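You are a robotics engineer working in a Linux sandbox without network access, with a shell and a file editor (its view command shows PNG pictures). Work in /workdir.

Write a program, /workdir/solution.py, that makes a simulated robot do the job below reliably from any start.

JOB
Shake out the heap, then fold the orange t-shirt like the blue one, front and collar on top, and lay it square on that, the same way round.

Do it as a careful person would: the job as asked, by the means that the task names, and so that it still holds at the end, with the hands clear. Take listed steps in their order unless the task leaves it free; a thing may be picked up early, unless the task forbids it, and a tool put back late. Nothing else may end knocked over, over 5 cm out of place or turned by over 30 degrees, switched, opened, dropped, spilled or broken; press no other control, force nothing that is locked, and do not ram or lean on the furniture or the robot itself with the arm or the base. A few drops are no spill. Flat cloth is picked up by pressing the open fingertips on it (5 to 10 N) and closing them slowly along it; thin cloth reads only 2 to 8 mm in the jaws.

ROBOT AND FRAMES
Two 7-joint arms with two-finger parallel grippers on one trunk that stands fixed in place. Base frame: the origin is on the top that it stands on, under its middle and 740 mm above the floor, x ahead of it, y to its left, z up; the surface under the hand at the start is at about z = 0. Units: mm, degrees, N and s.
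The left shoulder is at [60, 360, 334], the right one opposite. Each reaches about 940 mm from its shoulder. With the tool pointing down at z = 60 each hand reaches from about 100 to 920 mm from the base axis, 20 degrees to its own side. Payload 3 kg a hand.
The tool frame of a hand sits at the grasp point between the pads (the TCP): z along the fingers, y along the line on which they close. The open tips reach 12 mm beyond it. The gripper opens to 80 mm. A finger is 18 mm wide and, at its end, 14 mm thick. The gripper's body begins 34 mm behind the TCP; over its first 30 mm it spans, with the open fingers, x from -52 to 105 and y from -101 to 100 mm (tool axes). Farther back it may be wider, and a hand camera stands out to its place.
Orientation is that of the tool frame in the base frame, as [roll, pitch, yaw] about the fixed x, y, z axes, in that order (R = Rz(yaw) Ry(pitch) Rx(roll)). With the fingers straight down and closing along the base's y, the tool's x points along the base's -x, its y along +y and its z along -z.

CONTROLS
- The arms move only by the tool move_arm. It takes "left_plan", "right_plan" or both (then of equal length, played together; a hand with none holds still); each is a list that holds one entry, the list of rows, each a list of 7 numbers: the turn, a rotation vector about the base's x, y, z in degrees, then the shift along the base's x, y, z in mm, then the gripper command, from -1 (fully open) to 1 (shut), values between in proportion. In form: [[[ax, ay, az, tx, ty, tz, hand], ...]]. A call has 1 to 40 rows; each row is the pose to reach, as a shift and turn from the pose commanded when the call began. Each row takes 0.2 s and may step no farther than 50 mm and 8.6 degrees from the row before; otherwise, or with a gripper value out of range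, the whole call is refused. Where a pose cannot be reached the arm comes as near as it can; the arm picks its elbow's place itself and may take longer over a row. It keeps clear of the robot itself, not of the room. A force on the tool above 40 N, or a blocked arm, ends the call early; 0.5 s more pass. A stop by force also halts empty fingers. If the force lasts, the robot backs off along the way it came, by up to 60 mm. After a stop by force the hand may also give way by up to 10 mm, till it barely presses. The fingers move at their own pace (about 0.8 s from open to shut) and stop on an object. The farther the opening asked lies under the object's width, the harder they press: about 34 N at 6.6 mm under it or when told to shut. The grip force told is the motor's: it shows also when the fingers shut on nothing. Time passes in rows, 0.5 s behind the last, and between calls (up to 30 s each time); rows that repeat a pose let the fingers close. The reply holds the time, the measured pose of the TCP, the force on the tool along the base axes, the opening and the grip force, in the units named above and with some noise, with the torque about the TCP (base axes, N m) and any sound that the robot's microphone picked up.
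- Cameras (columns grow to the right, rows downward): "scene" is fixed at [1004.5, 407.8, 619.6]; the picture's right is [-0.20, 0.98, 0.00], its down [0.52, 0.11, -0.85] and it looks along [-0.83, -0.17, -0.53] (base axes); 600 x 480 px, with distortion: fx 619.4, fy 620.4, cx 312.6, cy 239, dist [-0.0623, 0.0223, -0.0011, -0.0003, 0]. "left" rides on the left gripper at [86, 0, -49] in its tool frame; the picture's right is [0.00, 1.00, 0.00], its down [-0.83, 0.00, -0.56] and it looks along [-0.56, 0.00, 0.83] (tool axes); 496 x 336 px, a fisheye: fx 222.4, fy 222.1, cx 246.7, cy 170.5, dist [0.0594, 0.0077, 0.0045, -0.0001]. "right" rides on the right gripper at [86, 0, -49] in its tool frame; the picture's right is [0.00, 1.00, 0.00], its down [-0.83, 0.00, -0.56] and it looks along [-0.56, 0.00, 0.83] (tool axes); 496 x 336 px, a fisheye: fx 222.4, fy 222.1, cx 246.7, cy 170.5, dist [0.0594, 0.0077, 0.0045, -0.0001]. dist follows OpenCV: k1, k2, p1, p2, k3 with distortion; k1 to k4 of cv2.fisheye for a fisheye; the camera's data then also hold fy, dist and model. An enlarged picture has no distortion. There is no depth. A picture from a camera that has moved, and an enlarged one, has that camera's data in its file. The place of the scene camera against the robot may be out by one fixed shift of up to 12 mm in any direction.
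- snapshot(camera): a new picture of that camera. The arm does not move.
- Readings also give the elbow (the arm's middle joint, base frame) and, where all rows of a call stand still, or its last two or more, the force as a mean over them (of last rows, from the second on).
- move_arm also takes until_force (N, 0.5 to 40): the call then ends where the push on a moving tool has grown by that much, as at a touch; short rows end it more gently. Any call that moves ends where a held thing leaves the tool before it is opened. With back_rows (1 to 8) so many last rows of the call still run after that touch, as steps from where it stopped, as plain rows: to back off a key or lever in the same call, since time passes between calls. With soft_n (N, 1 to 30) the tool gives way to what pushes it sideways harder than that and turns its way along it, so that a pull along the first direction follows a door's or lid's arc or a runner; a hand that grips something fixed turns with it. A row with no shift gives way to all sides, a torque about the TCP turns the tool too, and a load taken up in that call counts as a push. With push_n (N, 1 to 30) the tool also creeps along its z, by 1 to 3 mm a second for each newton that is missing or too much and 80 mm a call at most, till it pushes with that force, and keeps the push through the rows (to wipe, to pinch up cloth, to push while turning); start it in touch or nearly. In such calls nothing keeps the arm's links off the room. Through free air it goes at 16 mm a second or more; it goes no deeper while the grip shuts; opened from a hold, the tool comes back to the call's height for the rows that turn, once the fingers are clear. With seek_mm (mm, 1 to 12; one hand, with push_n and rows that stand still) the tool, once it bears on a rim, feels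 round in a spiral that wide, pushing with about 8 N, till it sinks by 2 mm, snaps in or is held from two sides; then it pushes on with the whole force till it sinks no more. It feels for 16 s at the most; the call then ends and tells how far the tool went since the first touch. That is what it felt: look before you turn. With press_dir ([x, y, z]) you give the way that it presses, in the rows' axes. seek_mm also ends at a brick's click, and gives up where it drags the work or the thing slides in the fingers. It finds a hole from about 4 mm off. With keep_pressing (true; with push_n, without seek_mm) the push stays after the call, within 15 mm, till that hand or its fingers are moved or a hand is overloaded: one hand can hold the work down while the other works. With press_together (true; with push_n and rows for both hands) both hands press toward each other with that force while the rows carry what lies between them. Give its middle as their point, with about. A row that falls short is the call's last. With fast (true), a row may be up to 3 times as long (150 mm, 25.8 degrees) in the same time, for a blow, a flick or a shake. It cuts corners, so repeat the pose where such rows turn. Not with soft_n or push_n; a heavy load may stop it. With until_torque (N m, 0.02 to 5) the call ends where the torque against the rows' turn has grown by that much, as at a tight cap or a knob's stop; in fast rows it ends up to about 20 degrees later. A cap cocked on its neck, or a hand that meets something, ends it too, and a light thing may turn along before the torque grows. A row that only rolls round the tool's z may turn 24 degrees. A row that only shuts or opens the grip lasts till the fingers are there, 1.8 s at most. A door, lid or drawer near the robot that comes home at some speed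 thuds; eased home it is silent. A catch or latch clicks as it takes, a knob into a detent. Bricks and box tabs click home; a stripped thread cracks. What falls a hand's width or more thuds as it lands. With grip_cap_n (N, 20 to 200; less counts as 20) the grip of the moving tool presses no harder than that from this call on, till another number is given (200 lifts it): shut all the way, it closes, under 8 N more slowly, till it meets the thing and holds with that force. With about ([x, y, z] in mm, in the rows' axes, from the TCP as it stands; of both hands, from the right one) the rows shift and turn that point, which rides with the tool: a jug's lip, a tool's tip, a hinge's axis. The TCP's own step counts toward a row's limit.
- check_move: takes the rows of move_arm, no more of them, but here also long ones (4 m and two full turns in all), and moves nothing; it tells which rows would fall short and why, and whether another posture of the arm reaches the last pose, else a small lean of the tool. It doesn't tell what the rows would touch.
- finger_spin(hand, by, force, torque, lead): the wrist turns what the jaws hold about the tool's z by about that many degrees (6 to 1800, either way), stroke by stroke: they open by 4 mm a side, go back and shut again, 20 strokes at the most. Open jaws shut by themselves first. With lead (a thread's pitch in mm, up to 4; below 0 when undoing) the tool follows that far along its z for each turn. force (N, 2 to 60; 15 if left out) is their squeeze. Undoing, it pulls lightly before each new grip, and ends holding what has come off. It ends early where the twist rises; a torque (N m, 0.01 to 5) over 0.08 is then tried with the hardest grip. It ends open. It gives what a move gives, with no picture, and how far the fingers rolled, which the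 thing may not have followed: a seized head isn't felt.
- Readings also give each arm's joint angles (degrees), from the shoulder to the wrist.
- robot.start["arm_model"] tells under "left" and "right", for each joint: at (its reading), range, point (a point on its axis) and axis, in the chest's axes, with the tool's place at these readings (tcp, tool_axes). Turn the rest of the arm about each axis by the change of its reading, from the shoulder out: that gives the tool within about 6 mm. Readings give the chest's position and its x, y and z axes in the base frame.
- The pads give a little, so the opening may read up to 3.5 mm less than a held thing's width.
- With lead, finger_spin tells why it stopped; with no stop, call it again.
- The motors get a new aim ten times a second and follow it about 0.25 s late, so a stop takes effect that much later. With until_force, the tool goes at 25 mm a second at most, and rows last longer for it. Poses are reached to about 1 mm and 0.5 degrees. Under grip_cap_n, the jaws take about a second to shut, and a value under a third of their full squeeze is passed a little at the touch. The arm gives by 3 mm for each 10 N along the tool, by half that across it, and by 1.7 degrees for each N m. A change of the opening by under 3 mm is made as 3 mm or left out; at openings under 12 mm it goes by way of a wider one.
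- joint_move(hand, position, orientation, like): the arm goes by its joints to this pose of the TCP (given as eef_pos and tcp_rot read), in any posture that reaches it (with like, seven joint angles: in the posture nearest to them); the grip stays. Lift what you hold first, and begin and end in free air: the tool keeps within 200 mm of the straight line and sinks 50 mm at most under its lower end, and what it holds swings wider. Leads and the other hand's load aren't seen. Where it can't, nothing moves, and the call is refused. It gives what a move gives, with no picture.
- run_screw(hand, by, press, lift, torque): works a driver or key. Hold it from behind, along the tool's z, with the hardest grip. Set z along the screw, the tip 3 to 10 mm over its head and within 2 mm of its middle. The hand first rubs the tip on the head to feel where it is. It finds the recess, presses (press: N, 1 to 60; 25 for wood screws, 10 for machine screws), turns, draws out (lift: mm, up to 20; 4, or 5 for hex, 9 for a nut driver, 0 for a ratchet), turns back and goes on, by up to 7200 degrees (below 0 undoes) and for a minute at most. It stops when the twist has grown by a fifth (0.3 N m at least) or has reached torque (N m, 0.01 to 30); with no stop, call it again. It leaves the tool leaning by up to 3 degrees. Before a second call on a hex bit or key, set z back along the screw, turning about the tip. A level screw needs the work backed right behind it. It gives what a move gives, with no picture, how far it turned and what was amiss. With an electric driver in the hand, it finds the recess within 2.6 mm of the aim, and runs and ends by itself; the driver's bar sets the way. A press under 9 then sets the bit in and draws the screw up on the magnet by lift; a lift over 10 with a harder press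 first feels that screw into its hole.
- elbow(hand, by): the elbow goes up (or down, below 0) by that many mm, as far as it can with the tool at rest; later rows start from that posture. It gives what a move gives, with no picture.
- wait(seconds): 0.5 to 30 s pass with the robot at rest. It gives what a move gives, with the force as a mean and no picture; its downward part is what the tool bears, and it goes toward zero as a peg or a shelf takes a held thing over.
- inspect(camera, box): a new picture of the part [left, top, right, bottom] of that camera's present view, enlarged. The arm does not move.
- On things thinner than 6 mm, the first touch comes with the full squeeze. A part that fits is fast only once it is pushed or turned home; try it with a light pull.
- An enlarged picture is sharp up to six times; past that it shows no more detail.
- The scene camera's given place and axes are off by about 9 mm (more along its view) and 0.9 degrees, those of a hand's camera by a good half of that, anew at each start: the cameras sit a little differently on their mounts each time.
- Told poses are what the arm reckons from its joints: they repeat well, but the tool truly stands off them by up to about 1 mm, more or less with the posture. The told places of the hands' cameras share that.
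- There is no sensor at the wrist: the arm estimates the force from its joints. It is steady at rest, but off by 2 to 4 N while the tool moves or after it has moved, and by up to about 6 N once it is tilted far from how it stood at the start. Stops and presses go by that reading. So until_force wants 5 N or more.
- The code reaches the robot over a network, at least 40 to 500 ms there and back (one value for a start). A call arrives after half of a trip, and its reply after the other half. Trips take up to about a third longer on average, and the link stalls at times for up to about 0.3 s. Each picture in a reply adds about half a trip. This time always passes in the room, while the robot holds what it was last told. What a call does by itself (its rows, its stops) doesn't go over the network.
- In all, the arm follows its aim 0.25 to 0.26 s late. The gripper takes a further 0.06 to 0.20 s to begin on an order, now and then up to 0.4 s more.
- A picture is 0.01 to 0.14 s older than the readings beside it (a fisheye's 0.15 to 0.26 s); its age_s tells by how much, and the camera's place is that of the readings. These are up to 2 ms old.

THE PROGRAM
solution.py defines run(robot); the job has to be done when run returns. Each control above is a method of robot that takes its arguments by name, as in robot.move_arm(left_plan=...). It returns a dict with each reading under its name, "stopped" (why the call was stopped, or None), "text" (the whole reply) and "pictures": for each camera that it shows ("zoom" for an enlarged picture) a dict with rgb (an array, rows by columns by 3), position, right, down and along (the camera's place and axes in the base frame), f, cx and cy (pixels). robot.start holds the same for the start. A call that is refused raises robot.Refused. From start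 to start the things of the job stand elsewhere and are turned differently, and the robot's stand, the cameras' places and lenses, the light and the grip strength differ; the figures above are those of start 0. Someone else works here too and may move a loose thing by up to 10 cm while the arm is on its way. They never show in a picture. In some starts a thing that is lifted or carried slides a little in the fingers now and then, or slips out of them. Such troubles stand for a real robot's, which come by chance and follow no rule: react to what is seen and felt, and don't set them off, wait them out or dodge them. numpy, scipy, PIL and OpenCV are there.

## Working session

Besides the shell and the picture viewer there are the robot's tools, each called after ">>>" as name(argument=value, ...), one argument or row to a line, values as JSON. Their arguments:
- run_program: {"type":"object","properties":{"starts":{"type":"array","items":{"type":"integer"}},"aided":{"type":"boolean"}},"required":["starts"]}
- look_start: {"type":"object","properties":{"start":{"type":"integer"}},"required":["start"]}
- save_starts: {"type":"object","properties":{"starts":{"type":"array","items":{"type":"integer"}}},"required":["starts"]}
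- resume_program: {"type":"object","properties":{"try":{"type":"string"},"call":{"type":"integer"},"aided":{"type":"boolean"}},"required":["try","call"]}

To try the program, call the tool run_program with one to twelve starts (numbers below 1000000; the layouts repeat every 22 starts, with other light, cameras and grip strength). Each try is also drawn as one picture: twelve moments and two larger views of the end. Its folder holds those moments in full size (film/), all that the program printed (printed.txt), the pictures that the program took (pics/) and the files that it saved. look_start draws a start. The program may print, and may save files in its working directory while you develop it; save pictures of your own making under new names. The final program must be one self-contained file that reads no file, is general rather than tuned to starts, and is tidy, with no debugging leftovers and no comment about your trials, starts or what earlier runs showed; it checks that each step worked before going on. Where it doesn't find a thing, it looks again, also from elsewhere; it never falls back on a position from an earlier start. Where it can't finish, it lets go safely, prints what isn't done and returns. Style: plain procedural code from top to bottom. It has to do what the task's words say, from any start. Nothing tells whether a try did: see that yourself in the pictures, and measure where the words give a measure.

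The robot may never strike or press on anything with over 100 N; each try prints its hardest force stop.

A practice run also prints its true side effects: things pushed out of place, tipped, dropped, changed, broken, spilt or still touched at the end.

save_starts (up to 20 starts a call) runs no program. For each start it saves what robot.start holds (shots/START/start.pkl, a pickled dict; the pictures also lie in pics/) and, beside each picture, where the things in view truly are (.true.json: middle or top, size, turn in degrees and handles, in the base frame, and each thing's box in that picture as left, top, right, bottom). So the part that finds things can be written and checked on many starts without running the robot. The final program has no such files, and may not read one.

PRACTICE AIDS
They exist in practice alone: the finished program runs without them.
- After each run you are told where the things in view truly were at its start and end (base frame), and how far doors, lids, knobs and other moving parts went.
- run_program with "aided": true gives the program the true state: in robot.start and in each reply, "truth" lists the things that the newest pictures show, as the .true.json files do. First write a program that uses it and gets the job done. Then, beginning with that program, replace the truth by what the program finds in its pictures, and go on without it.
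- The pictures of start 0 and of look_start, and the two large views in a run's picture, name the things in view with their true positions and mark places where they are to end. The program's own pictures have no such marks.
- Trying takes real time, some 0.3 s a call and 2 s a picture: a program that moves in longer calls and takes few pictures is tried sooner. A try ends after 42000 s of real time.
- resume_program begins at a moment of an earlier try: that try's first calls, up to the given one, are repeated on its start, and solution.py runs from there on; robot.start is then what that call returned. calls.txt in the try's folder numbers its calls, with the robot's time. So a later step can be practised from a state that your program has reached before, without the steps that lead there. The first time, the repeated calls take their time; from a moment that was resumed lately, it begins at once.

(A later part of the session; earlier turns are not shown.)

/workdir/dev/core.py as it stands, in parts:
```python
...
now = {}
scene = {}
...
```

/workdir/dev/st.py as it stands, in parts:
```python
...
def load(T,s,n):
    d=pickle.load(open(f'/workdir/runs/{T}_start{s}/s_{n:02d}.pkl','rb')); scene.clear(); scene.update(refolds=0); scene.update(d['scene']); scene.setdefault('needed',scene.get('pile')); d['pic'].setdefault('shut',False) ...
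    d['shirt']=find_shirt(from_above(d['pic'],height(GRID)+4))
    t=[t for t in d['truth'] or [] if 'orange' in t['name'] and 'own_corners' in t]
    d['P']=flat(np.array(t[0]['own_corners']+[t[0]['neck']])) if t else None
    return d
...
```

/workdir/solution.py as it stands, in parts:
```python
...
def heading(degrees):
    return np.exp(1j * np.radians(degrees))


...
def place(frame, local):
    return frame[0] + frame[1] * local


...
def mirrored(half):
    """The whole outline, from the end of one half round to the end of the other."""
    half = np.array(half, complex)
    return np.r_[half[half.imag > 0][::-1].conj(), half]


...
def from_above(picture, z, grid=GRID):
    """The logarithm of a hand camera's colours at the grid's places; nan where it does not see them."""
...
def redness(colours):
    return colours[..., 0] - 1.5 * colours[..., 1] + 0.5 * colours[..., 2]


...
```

>>> resume_program(
  try="075_start1351",
  call=146,
)

```text
start 1351: the program ran to its end; ended at 375 s after 31 calls; force stops 0; side effects: none; picture: runs/080_start1351/film.png
truly, at the start (base frame, mm): orange t-shirt middle [316.0, 286.0, 33.0], its own corners (two of the hem, then the upper outer ends) [[266.0, 194.0, 3.0], [336.0, 249.0, 1.0], [415.0, 276.0, 4.0], [227.0, 332.0, 1.0]], the middle of its top edge [358.0, 378.0, 11.0], 23% lying open; folded blue t-shirt middle [419.0, 40.0, 30.0], turned 118.0 degrees; folded yellow t-shirt middle [419.0, 36.0, 10.0], turned 115.0 degrees
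truly, at the end (base frame, mm): orange t-shirt middle [434.0, 61.0, 56.0], its own corners (two of the hem, then the upper outer ends) [[385.0, -30.0, 46.0], [352.0, 115.0, 51.0], [402.0, 46.0, 59.0], [401.0, 43.0, 45.0]], the middle of its top edge [352.0, -13.0, 42.0], 29% lying open; folded blue t-shirt middle [424.0, 53.0, 30.0], turned 121.0 degrees
{'left': array([355.1, 160.8,  18.9, -65.2,  -3.8,   0.8,   0. ]), 'right': array([391.2,  25.8,  60.2, 114.1,   3.9, -15.8,  46.2])} [6.1, 46.2]
  t=312.9 r=85 r zc 21.4 z 21.7 F [ 0.9  0.5 -3.8] T [-0.12 -0.36 -0.07] op 46.0 
  t=314.9 r=129 r zc 17.0 z 19.5 F [-1.1  3.  -9.1] T [-0.18 -0.06 -0.17] op 6.9 
  t=317.8 r=170 l zc 257.0 z 255.1 F [ 1.4  3.  -0.4] T [ 0.19 -0.22 -0.04] op 6.0 
  t=317.8 r=170 r zc 257.0 z 256.5 F [ 0.7 -0.5 -1.7] T [-0.14 -0.32  0.25] op 6.3 
  t=322.4 r=221 l zc 90.8 z 89.0 F [-0.6  0.5 -0.5] T [-0.05 -0.04 -0.02] op 5.2 
  t=322.4 r=221 r zc 90.8 z 90.6 F [ 0.7  0.1 -0.6] T [-0.17 -0.16  0.22] op 6.3 
  t=328.0 r=274 l zc 90.8 z 88.9 F [ 0.   0.9 -0.7] T [-0.   -0.08 -0.07] op 15.4 
  t=328.0 r=274 r zc 90.8 z 90.6 F [ 0.8 -0.  -0.6] T [-0.17 -0.15  0.21] op 15.3 
  t=330.0 r=288 l zc 200.8 z 199.1 F [0.  1.7 0.5] T [0.08 0.02 0.  ] op 50.4 
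  t=330.0 r=288 r zc 200.8 z 199.8 F [ 1.2 -0.2 -0.3] T [-0.09  0.04 -0.11] op 50.2 
size [211. 201.] jut [ 7.  6. 13. 21.] wr 2.4822414 edges [ 3. 10.  8. 16.] askew 6.695321331141773 ['a part of it sticks out', 'it is not smooth']
home (np.complex128(421.0943078639226+43.44329830539966j), np.complex128(-0.8923865953699419-0.45127171903859065j)) pile (np.complex128(506.048001077901+142.83100492434545j), np.complex128(-0.8310085270566826-0.5562596767329853j))
  t=343.6 r=302 l zc 40.0 z 40.0 F [ 1.4  0.6 -1.5] T [ 0.18 -0.2  -0.05] op 80.0 
  t=347.7 r=331 l zc 18.0 z 18.0 F [-1.   1.7 -1.6] T [ 0.22 -0.1   0.  ] op 80.0 
  t=349.1 r=335 l zc 138.0 z 138.6 F [-1.4  1.2  2.6] T [ 0.28 -0.01  0.04] op 80.0 
  t=362.5 r=348 r zc 40.0 z 40.2 F [-1.   0.4 -0.4] T [ 0.09 -0.01  0.16] op 80.0 
  t=365.3 r=365 r zc 18.0 z 18.3 F [-0.7 -1.2 -2.7] T [-0.35 -0.04 -0.17] op 80.0 
  t=366.8 r=372 r zc 138.0 z 138.6 F [-1.3 -1.3 -1. ] T [-0.22  0.11  0.05] op 80.0 
finished ['it is not smooth'] pile (np.complex128(420.89252391078765+54.15983483914335j), np.complex128(-0.8606682154095601-0.509166204387159j))
```

```bash
cd /workdir && cp dev/core.py solution.py && python3 -c "
import cv2,numpy as np
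a=cv2.imread('runs/077_start1351/z.png');b=cv2.imread('runs/080_start1351/z.png')
cv2.imwrite('/tmp/zz.png',cv2.resize(np.hstack([a,b]),None,fx=1.6,fy=1.6))"
```

```text
(no output)
```

View /tmp/zz.png

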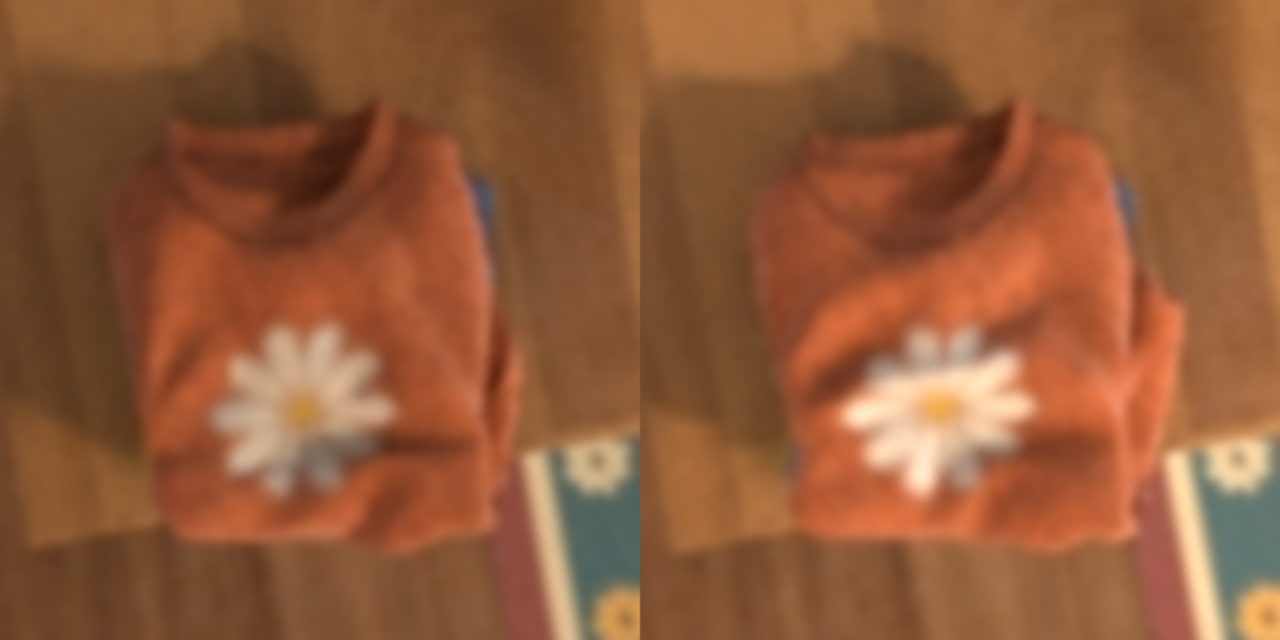

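View /workdir/runs/080_start1351/film.png

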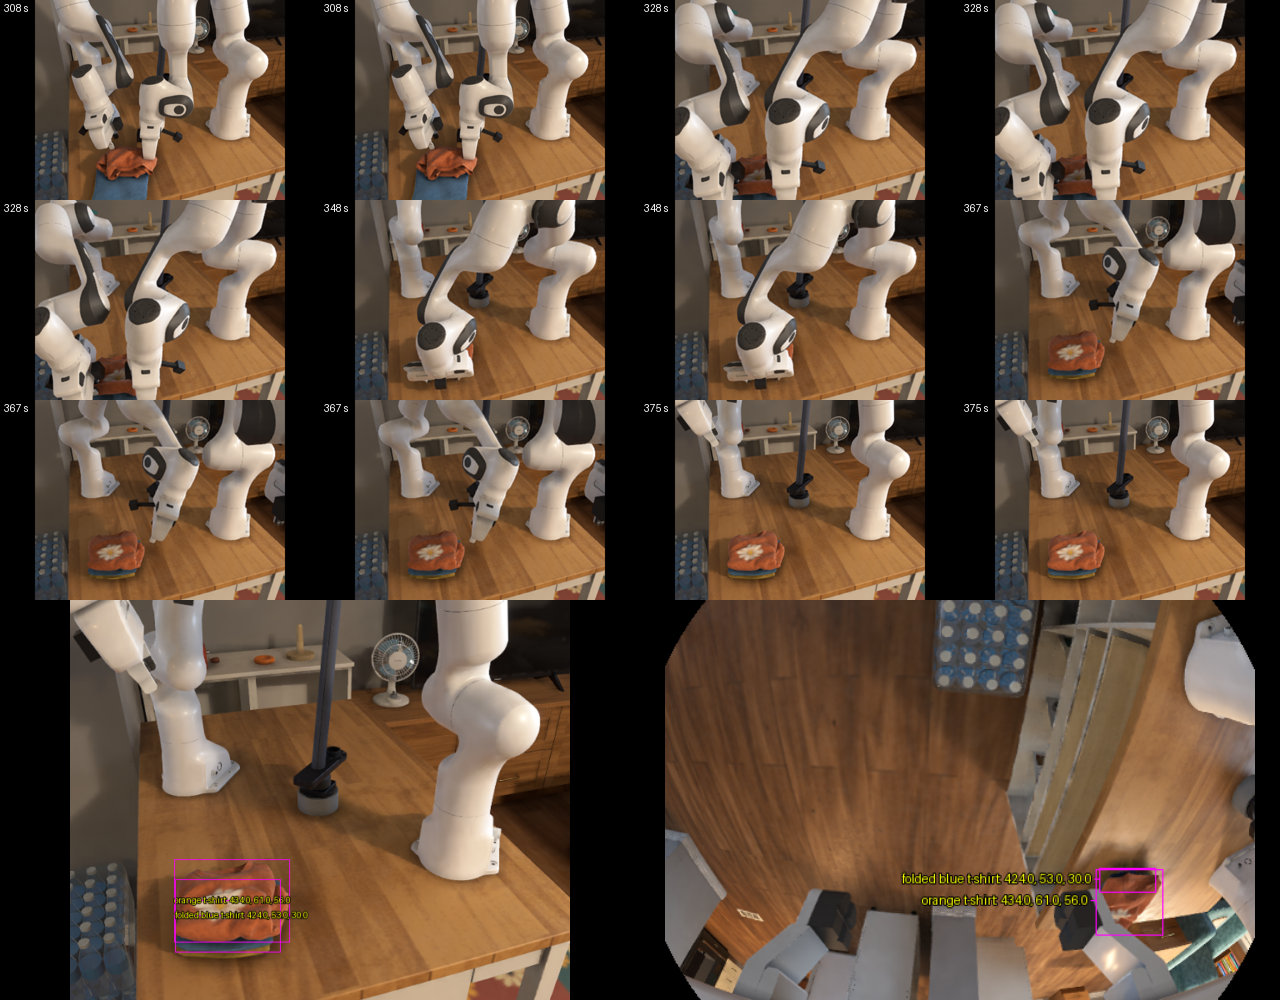

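```bash
cd /workdir && nproc; for d in runs/074_* runs/075_*; do s=${d##*start}; echo "$d layout $((s%22)) $(tail -n1 $d/calls.txt | cut -c1-40) | $(tail -n 2 $d/printed.txt | tr '\n' ' ' | cut -c1-150)"; done; cat build.sh; ls runs | sed 's/.*start//' | sort -n | uniq | tail -5
```

```text
2
runs/074_start1321 layout 1 213 442.5 s snapshot | The orange t-shirt lies folded on the blue one. 
runs/074_start1322 layout 2 191 394.0 s snapshot | The orange t-shirt lies folded on the blue one. 
runs/074_start1324 layout 4 158 323.9 s snapshot | The orange t-shirt lies folded on the blue one. 
runs/074_start1325 layout 5 802 1802.8 s wait | step broken off: stopped in row 9 (left hand): the held thing left the tool; the commanded pose is now the measured one Not done with the orange t-shi
runs/074_start1328 layout 8 510 1098.2 s snapshot | step broken off: the left hand holds no cloth The orange t-shirt lies folded on the blue one. 
runs/074_start1330 layout 10 143 336.9 s snapshot | The orange t-shirt lies folded on the blue one. 
runs/074_start1331 layout 11 219 517.5 s snapshot | The orange t-shirt lies folded on the blue one. 
runs/074_start1332 layout 12 197 431.6 s snapshot | The orange t-shirt lies folded on the blue one. 
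runs/074_start1334 layout 14 688 1579.0 s snapshot | folding it anew: it is not smooth; it lies askew The orange t-shirt lies folded on the blue one. 
runs/074_start1335 layout 15 310 765.0 s snapshot | The orange t-shirt lies folded on the blue one. 
runs/074_start1338 layout 18 165 355.6 s snapshot | step broken off: the right hand holds no cloth The orange t-shirt lies folded on the blue one. 
runs/074_start1339 layout 19 154 314.2 s snapshot | step broken off: stopped in row 5 (left hand): the arm was blocked (arm near the other arm); the commanded pose is now the measured one The orange t-s
runs/075_start1342 layout 0 160 345.7 s snapshot | step broken off: stopped in row 5 (left hand): the arm was blocked (arm near the other arm); the commanded pose is now the measured one The orange t-s
runs/075_start1345 layout 3 905 2102.9 s wait | The orange t-shirt lies folded on the blue one. Not done: the pile is not back in its place. 
runs/075_start1347 layout 5 598 1549.2 s snapshot | step broken off: the right hand holds no cloth The orange t-shirt lies folded on the blue one. 
runs/075_start1348 layout 6 243 548.2 s snapshot | step broken off: the right hand holds no cloth The orange t-shirt lies folded on the blue one. 
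runs/075_start1349 layout 7 160 364.9 s snapshot | The orange t-shirt lies folded on the blue one. 
runs/075_start1350 layout 8 152 318.7 s snapshot | The orange t-shirt lies folded on the blue one. 
runs/075_start1351 layout 9 693 1516.2 s snapshot | step broken off: the left hand holds no cloth The orange t-shirt lies folded on the blue one. 
runs/075_start1355 layout 13 956 2104.5 s snapshot | while letting go: stopped in row 1 (left hand): the arm was blocked (arm near the other arm); the commanded pose is now the measured one Not done with
runs/075_start1358 layout 16 686 1758.3 s snapshot | folding it anew: a part of it sticks out; it is not smooth; its collar is out of place The orange t-shirt lies folded on the blue one. 
runs/075_start1359 layout 17 173 336.5 s snapshot | The orange t-shirt lies folded on the blue one. 
runs/075_start1362 layout 20 300 648.8 s snapshot | The orange t-shirt lies folded on the blue one. 
runs/075_start1363 layout 21 174 355.5 s snapshot | step broken off: stopped in row 10 (left hand): the held thing left the tool; the commanded pose is now the measured one The orange t-shirt lies folde
#!/bin/bash
cd /workdir; cat dev/parts/[1-6]_*.py > dev/core.py
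sed 's/^    return np.min(np.broadcast_arrays(\*margins), 0)/    now["m"] = [now.get("m", [0])[-1], (list(poses), np.array(np.broadcast_arrays(*margins)))]; return np.min(np.broadcast_arrays(*margins), 0)/' dev/core.py | cat - dev/hooks.py "$@" > solution.py; python3 -m py_compile solution.py && wc -l dev/core.py
1355
1358
1359
1362
1363
```

```bash
cd /workdir && cat > /tmp/guard.py <<'EOF'


import time
_T0 = time.time()
class OutOfPracticeTime(Exception): pass
def _guarded(f):
    def g(*a, **k):
        if time.time() - _T0 > 2130:
            raise OutOfPracticeTime(f"practice cut-off at robot time {now['reply']['time']}, state {scene['lay'][0]}")
        return f(*a, **k)
    return g
go, swing = _guarded(go), _guarded(swing)
EOF
cat dev/core.py /tmp/guard.py > solution.py && python3 -c "import solution; print('ok')"
```

```text
ok
```

>>> run_program(
  starts=[1368,1383],
)

```text
start 1368: the program ran to its end; ended at 307 s after 137 calls; force stops 0; side effects: none; picture: runs/081_start1368/film.png
truly, at the start (base frame, mm): orange t-shirt middle [446.0, 289.0, 33.0], its own corners (two of the hem, then the upper outer ends) [[402.0, 194.0, 3.0], [469.0, 254.0, 1.0], [546.0, 285.0, 4.0], [354.0, 329.0, 1.0]], the middle of its top edge [483.0, 383.0, 11.0], 23% lying open; folded blue t-shirt middle [629.0, 103.0, 30.0], turned 130.0 degrees; folded yellow t-shirt middle [628.0, 96.0, 10.0], turned 128.0 degrees
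truly, at the end (base frame, mm): orange t-shirt middle [635.0, 109.0, 56.0], its own corners (two of the hem, then the upper outer ends) [[588.0, 26.0, 53.0], [539.0, 86.0, 52.0], [629.0, 102.0, 65.0], [649.0, 106.0, 52.0]], the middle of its top edge [561.0, 40.0, 45.0], 27% lying open; folded blue t-shirt middle [629.0, 103.0, 30.0], turned 130.0 degrees
The orange t-shirt lies folded on the blue one.

start 1383: the program ran to its end; ended at 275 s after 126 calls; force stops 0; side effects: none; picture: runs/081_start1383/film.png
truly, at the start (base frame, mm): orange t-shirt middle [345.0, 123.0, 33.0], its own corners (two of the hem, then the upper outer ends) [[270.0, 50.0, 3.0], [353.0, 82.0, 1.0], [437.0, 84.0, 4.0], [273.0, 193.0, 1.0]], the middle of its top edge [412.0, 198.0, 11.0], 23% lying open; folded blue t-shirt middle [527.0, -7.0, 30.0], turned 139.0 degrees; folded yellow t-shirt middle [527.0, -16.0, 10.0], turned 136.0 degrees
truly, at the end (base frame, mm): orange t-shirt middle [548.0, 11.0, 60.0], its own corners (two of the hem, then the upper outer ends) [[529.0, -68.0, 44.0], [491.0, -7.0, 49.0], [528.0, -31.0, 67.0], [514.0, -18.0, 50.0]], the middle of its top edge [469.0, -73.0, 43.0], 27% lying open; folded blue t-shirt middle [541.0, -1.0, 30.0], turned 138.0 degrees
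The orange t-shirt lies folded on the blue one.
```

```bash
cd /workdir && cp dev/core.py solution.py && cmp dev/core.py solution.py && python3 -c "import solution; print('imports', callable(solution.run))" && grep -nE "OutOfPractice|_T0|imwrite|open\(|pickle|truth" solution.py; wc -l solution.py; for s in 1368 1383; do ls runs/081_start$s/pics/*.png | tail -2; ls runs/081_start$s/film | tail -3; cat runs/081_start$s/printed.txt; done; head -c 600 runs/081_start1368/calls.txt
```

```text
imports True
1542 solution.py
runs/081_start1368/pics/162_right.png
runs/081_start1368/pics/170_left.png
09_230s.png
10_276s.png
11_307s.png
The orange t-shirt lies folded on the blue one.
runs/081_start1383/pics/151_right.png
runs/081_start1383/pics/159_right.png
09_206s.png
10_244s.png
11_275s.png
The orange t-shirt lies folded on the blue one.
1 2.1 s joint_move
2 4.6 s joint_move
3 5.8 s wait
4 6.0 s snapshot
5 6.4 s snapshot
6 9.5 s joint_move
7 12.5 s joint_move
8 13.7 s wait
9 13.9 s snapshot
10 14.3 s snapshot
11 17.0 s joint_move
12 19.5 s joint_move
13 20.8 s wait
14 21.0 s snapshot
15 21.4 s snapshot
16 25.2 s joint_move
17 27.4 s joint_move
18 28.7 s wait
19 28.9 s snapshot
20 34.9 s joint_move
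21 36.2 s wait
22 36.4 s snapshot
23 39.5 s joint_move
24 41.0 s move_arm
25 43.6 s move_arm
26 46.6 s move_arm
27 50.1 s move_arm
28 53.7 s move_arm
29 57.2 s move_arm
30 60.4 s joint_move
31 61.6 s wait
32 61.8 s snapshot
33 64.9 s
```

View /workdir/runs/081_start1368/film.png

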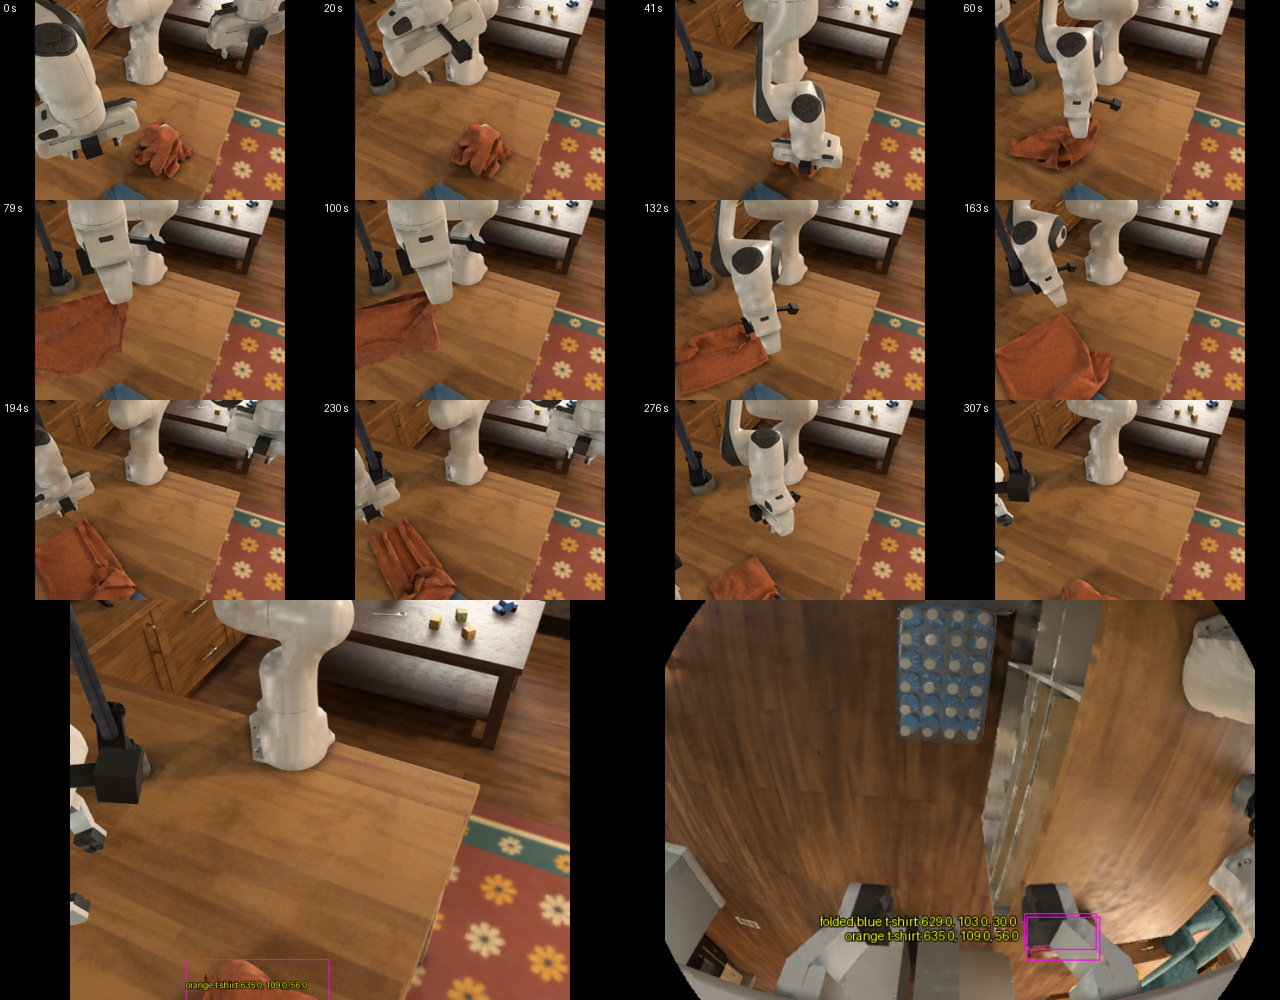

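View /workdir/runs/081_start1383/film.png

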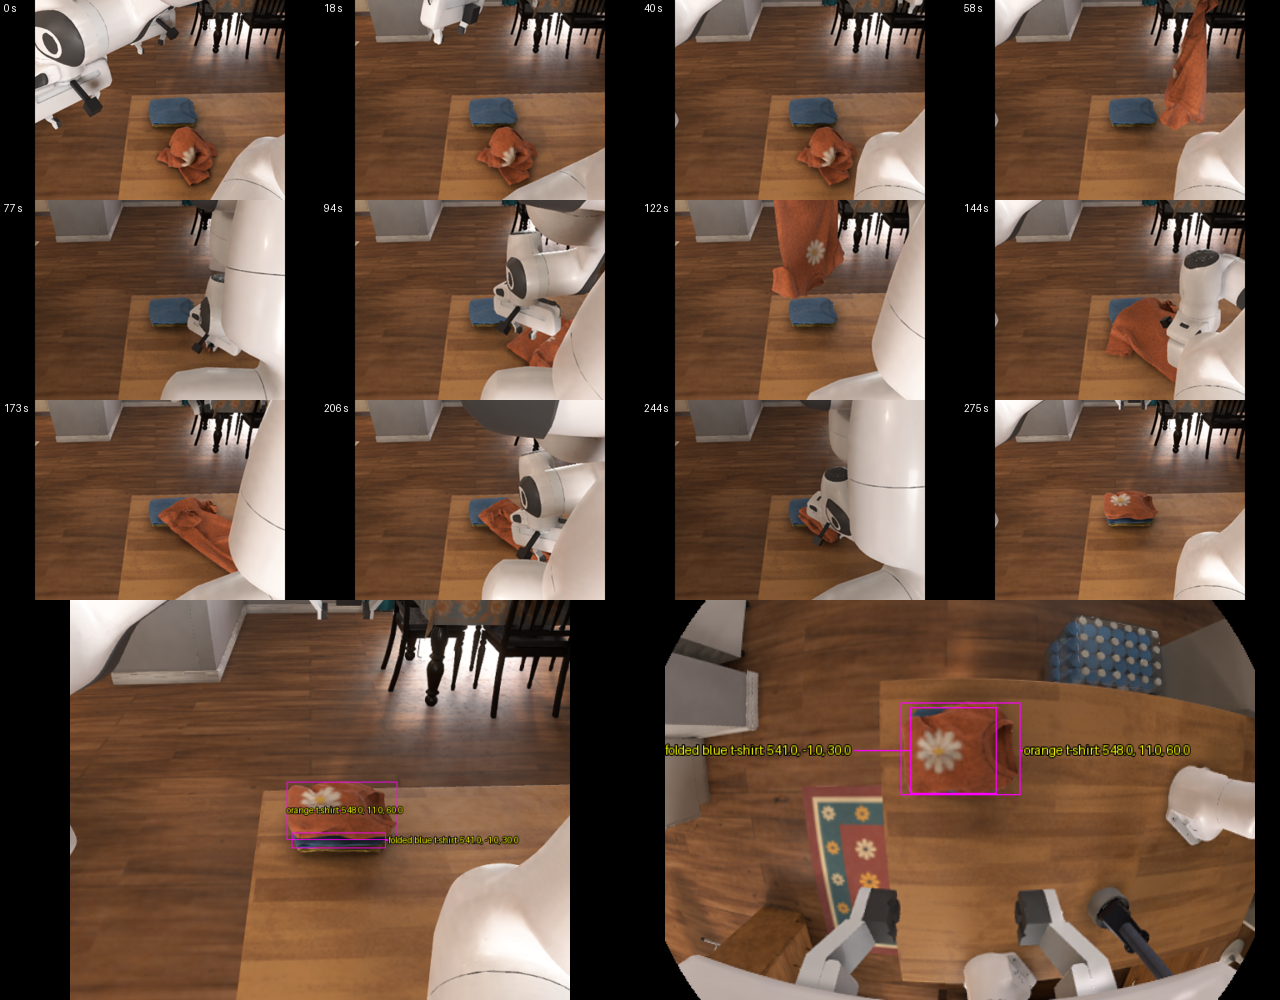

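```bash
cd /workdir && cat > /tmp/fin.py <<'EOF'
import json, cv2, numpy as np
import solution as S
out=[]
for f,mid,turn in (("runs/081_start1368/pics/170_left",629+103j,130),("runs/081_start1383/pics/159_right",541-1j,138)):
    p=json.load(open(f+".json")); p["rgb"]=cv2.imread(f+".png")[...,::-1].copy(); p["shut"]=False
    p.setdefault("f",p.get("fx"))
    fr=(mid,S.heading(turn+90)); k=(np.arange(600)-300)*0.5; g=S.place(fr,-k[:,None]-1j*k)
    c=np.nan_to_num(S.from_above(p,58,g))
    red=cv2.GaussianBlur(S.redness(c),(0,0),3); wood=np.median(red[np.r_[0:40,560:600]])
    m=(red>wood+0.125).astype("u1"); cn=max(cv2.findContours(m,cv2.RETR_EXTERNAL,cv2.CHAIN_APPROX_NONE)[0],key=cv2.contourArea)
    r=cv2.minAreaRect(cn); x,y,w,h=cv2.boundingRect(cn)
    print(f,"size",np.round(np.array(r[1])/2),"angle",round(r[2],1),"edges vs 200x180 box (collar,left,fold,right)",(300-y)/2-100,(300-x)/2-90,(y+h-300)/2-100,(x+w-300)/2-90)
    im=np.clip(np.exp(c)*1.4,0,255).astype("u1")[...,::-1].copy()
    o=S.mirrored(S.FOLDED); cv2.polylines(im,[np.c_[300-2*o.imag,300-2*o.real].astype("i4")],True,(255,255,0),1); out.append(im)
cv2.imwrite("/tmp/fin.png",np.hstack(out))
EOF
PYTHONPATH=. timeout 30 python3 /tmp/fin.py
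```

```text
Traceback (most recent call last):
  File "/tmp/fin.py", line 1, in <module>
    import json, cv2, numpy as np
ModuleNotFoundError: No module named 'cv2'
```

View /tmp/fin.png

```text
The path /tmp/fin.png does not exist. Please provide a valid path.
```

```bash
cd /workdir && PYTHONPATH="$PYTHONPATH:." timeout 30 python3 /tmp/fin.py; cmp dev/core.py solution.py && echo clean
```

```text
runs/081_start1368/pics/170_left size [189. 182.] angle 89.2 edges vs 200x180 box (collar,left,fold,right) 0.5 -2.5 -11.0 6.5
runs/081_start1383/pics/159_right size [207. 169.] angle 86.8 edges vs 200x180 box (collar,left,fold,right) 8.0 -11.0 1.5 0.5
clean
```

View /tmp/fin.png

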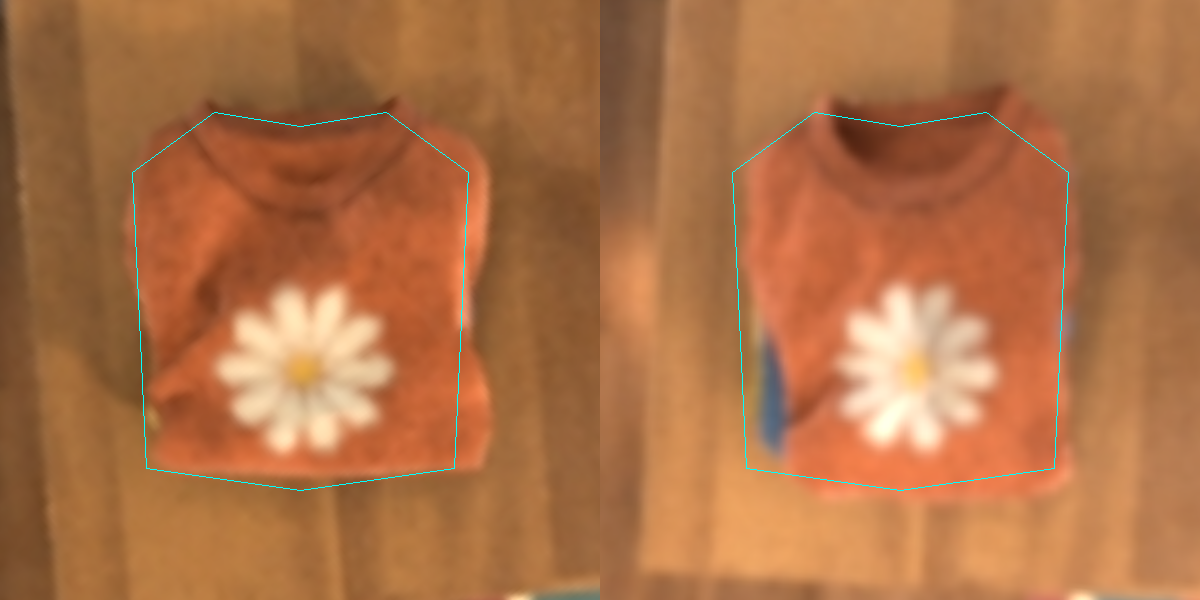

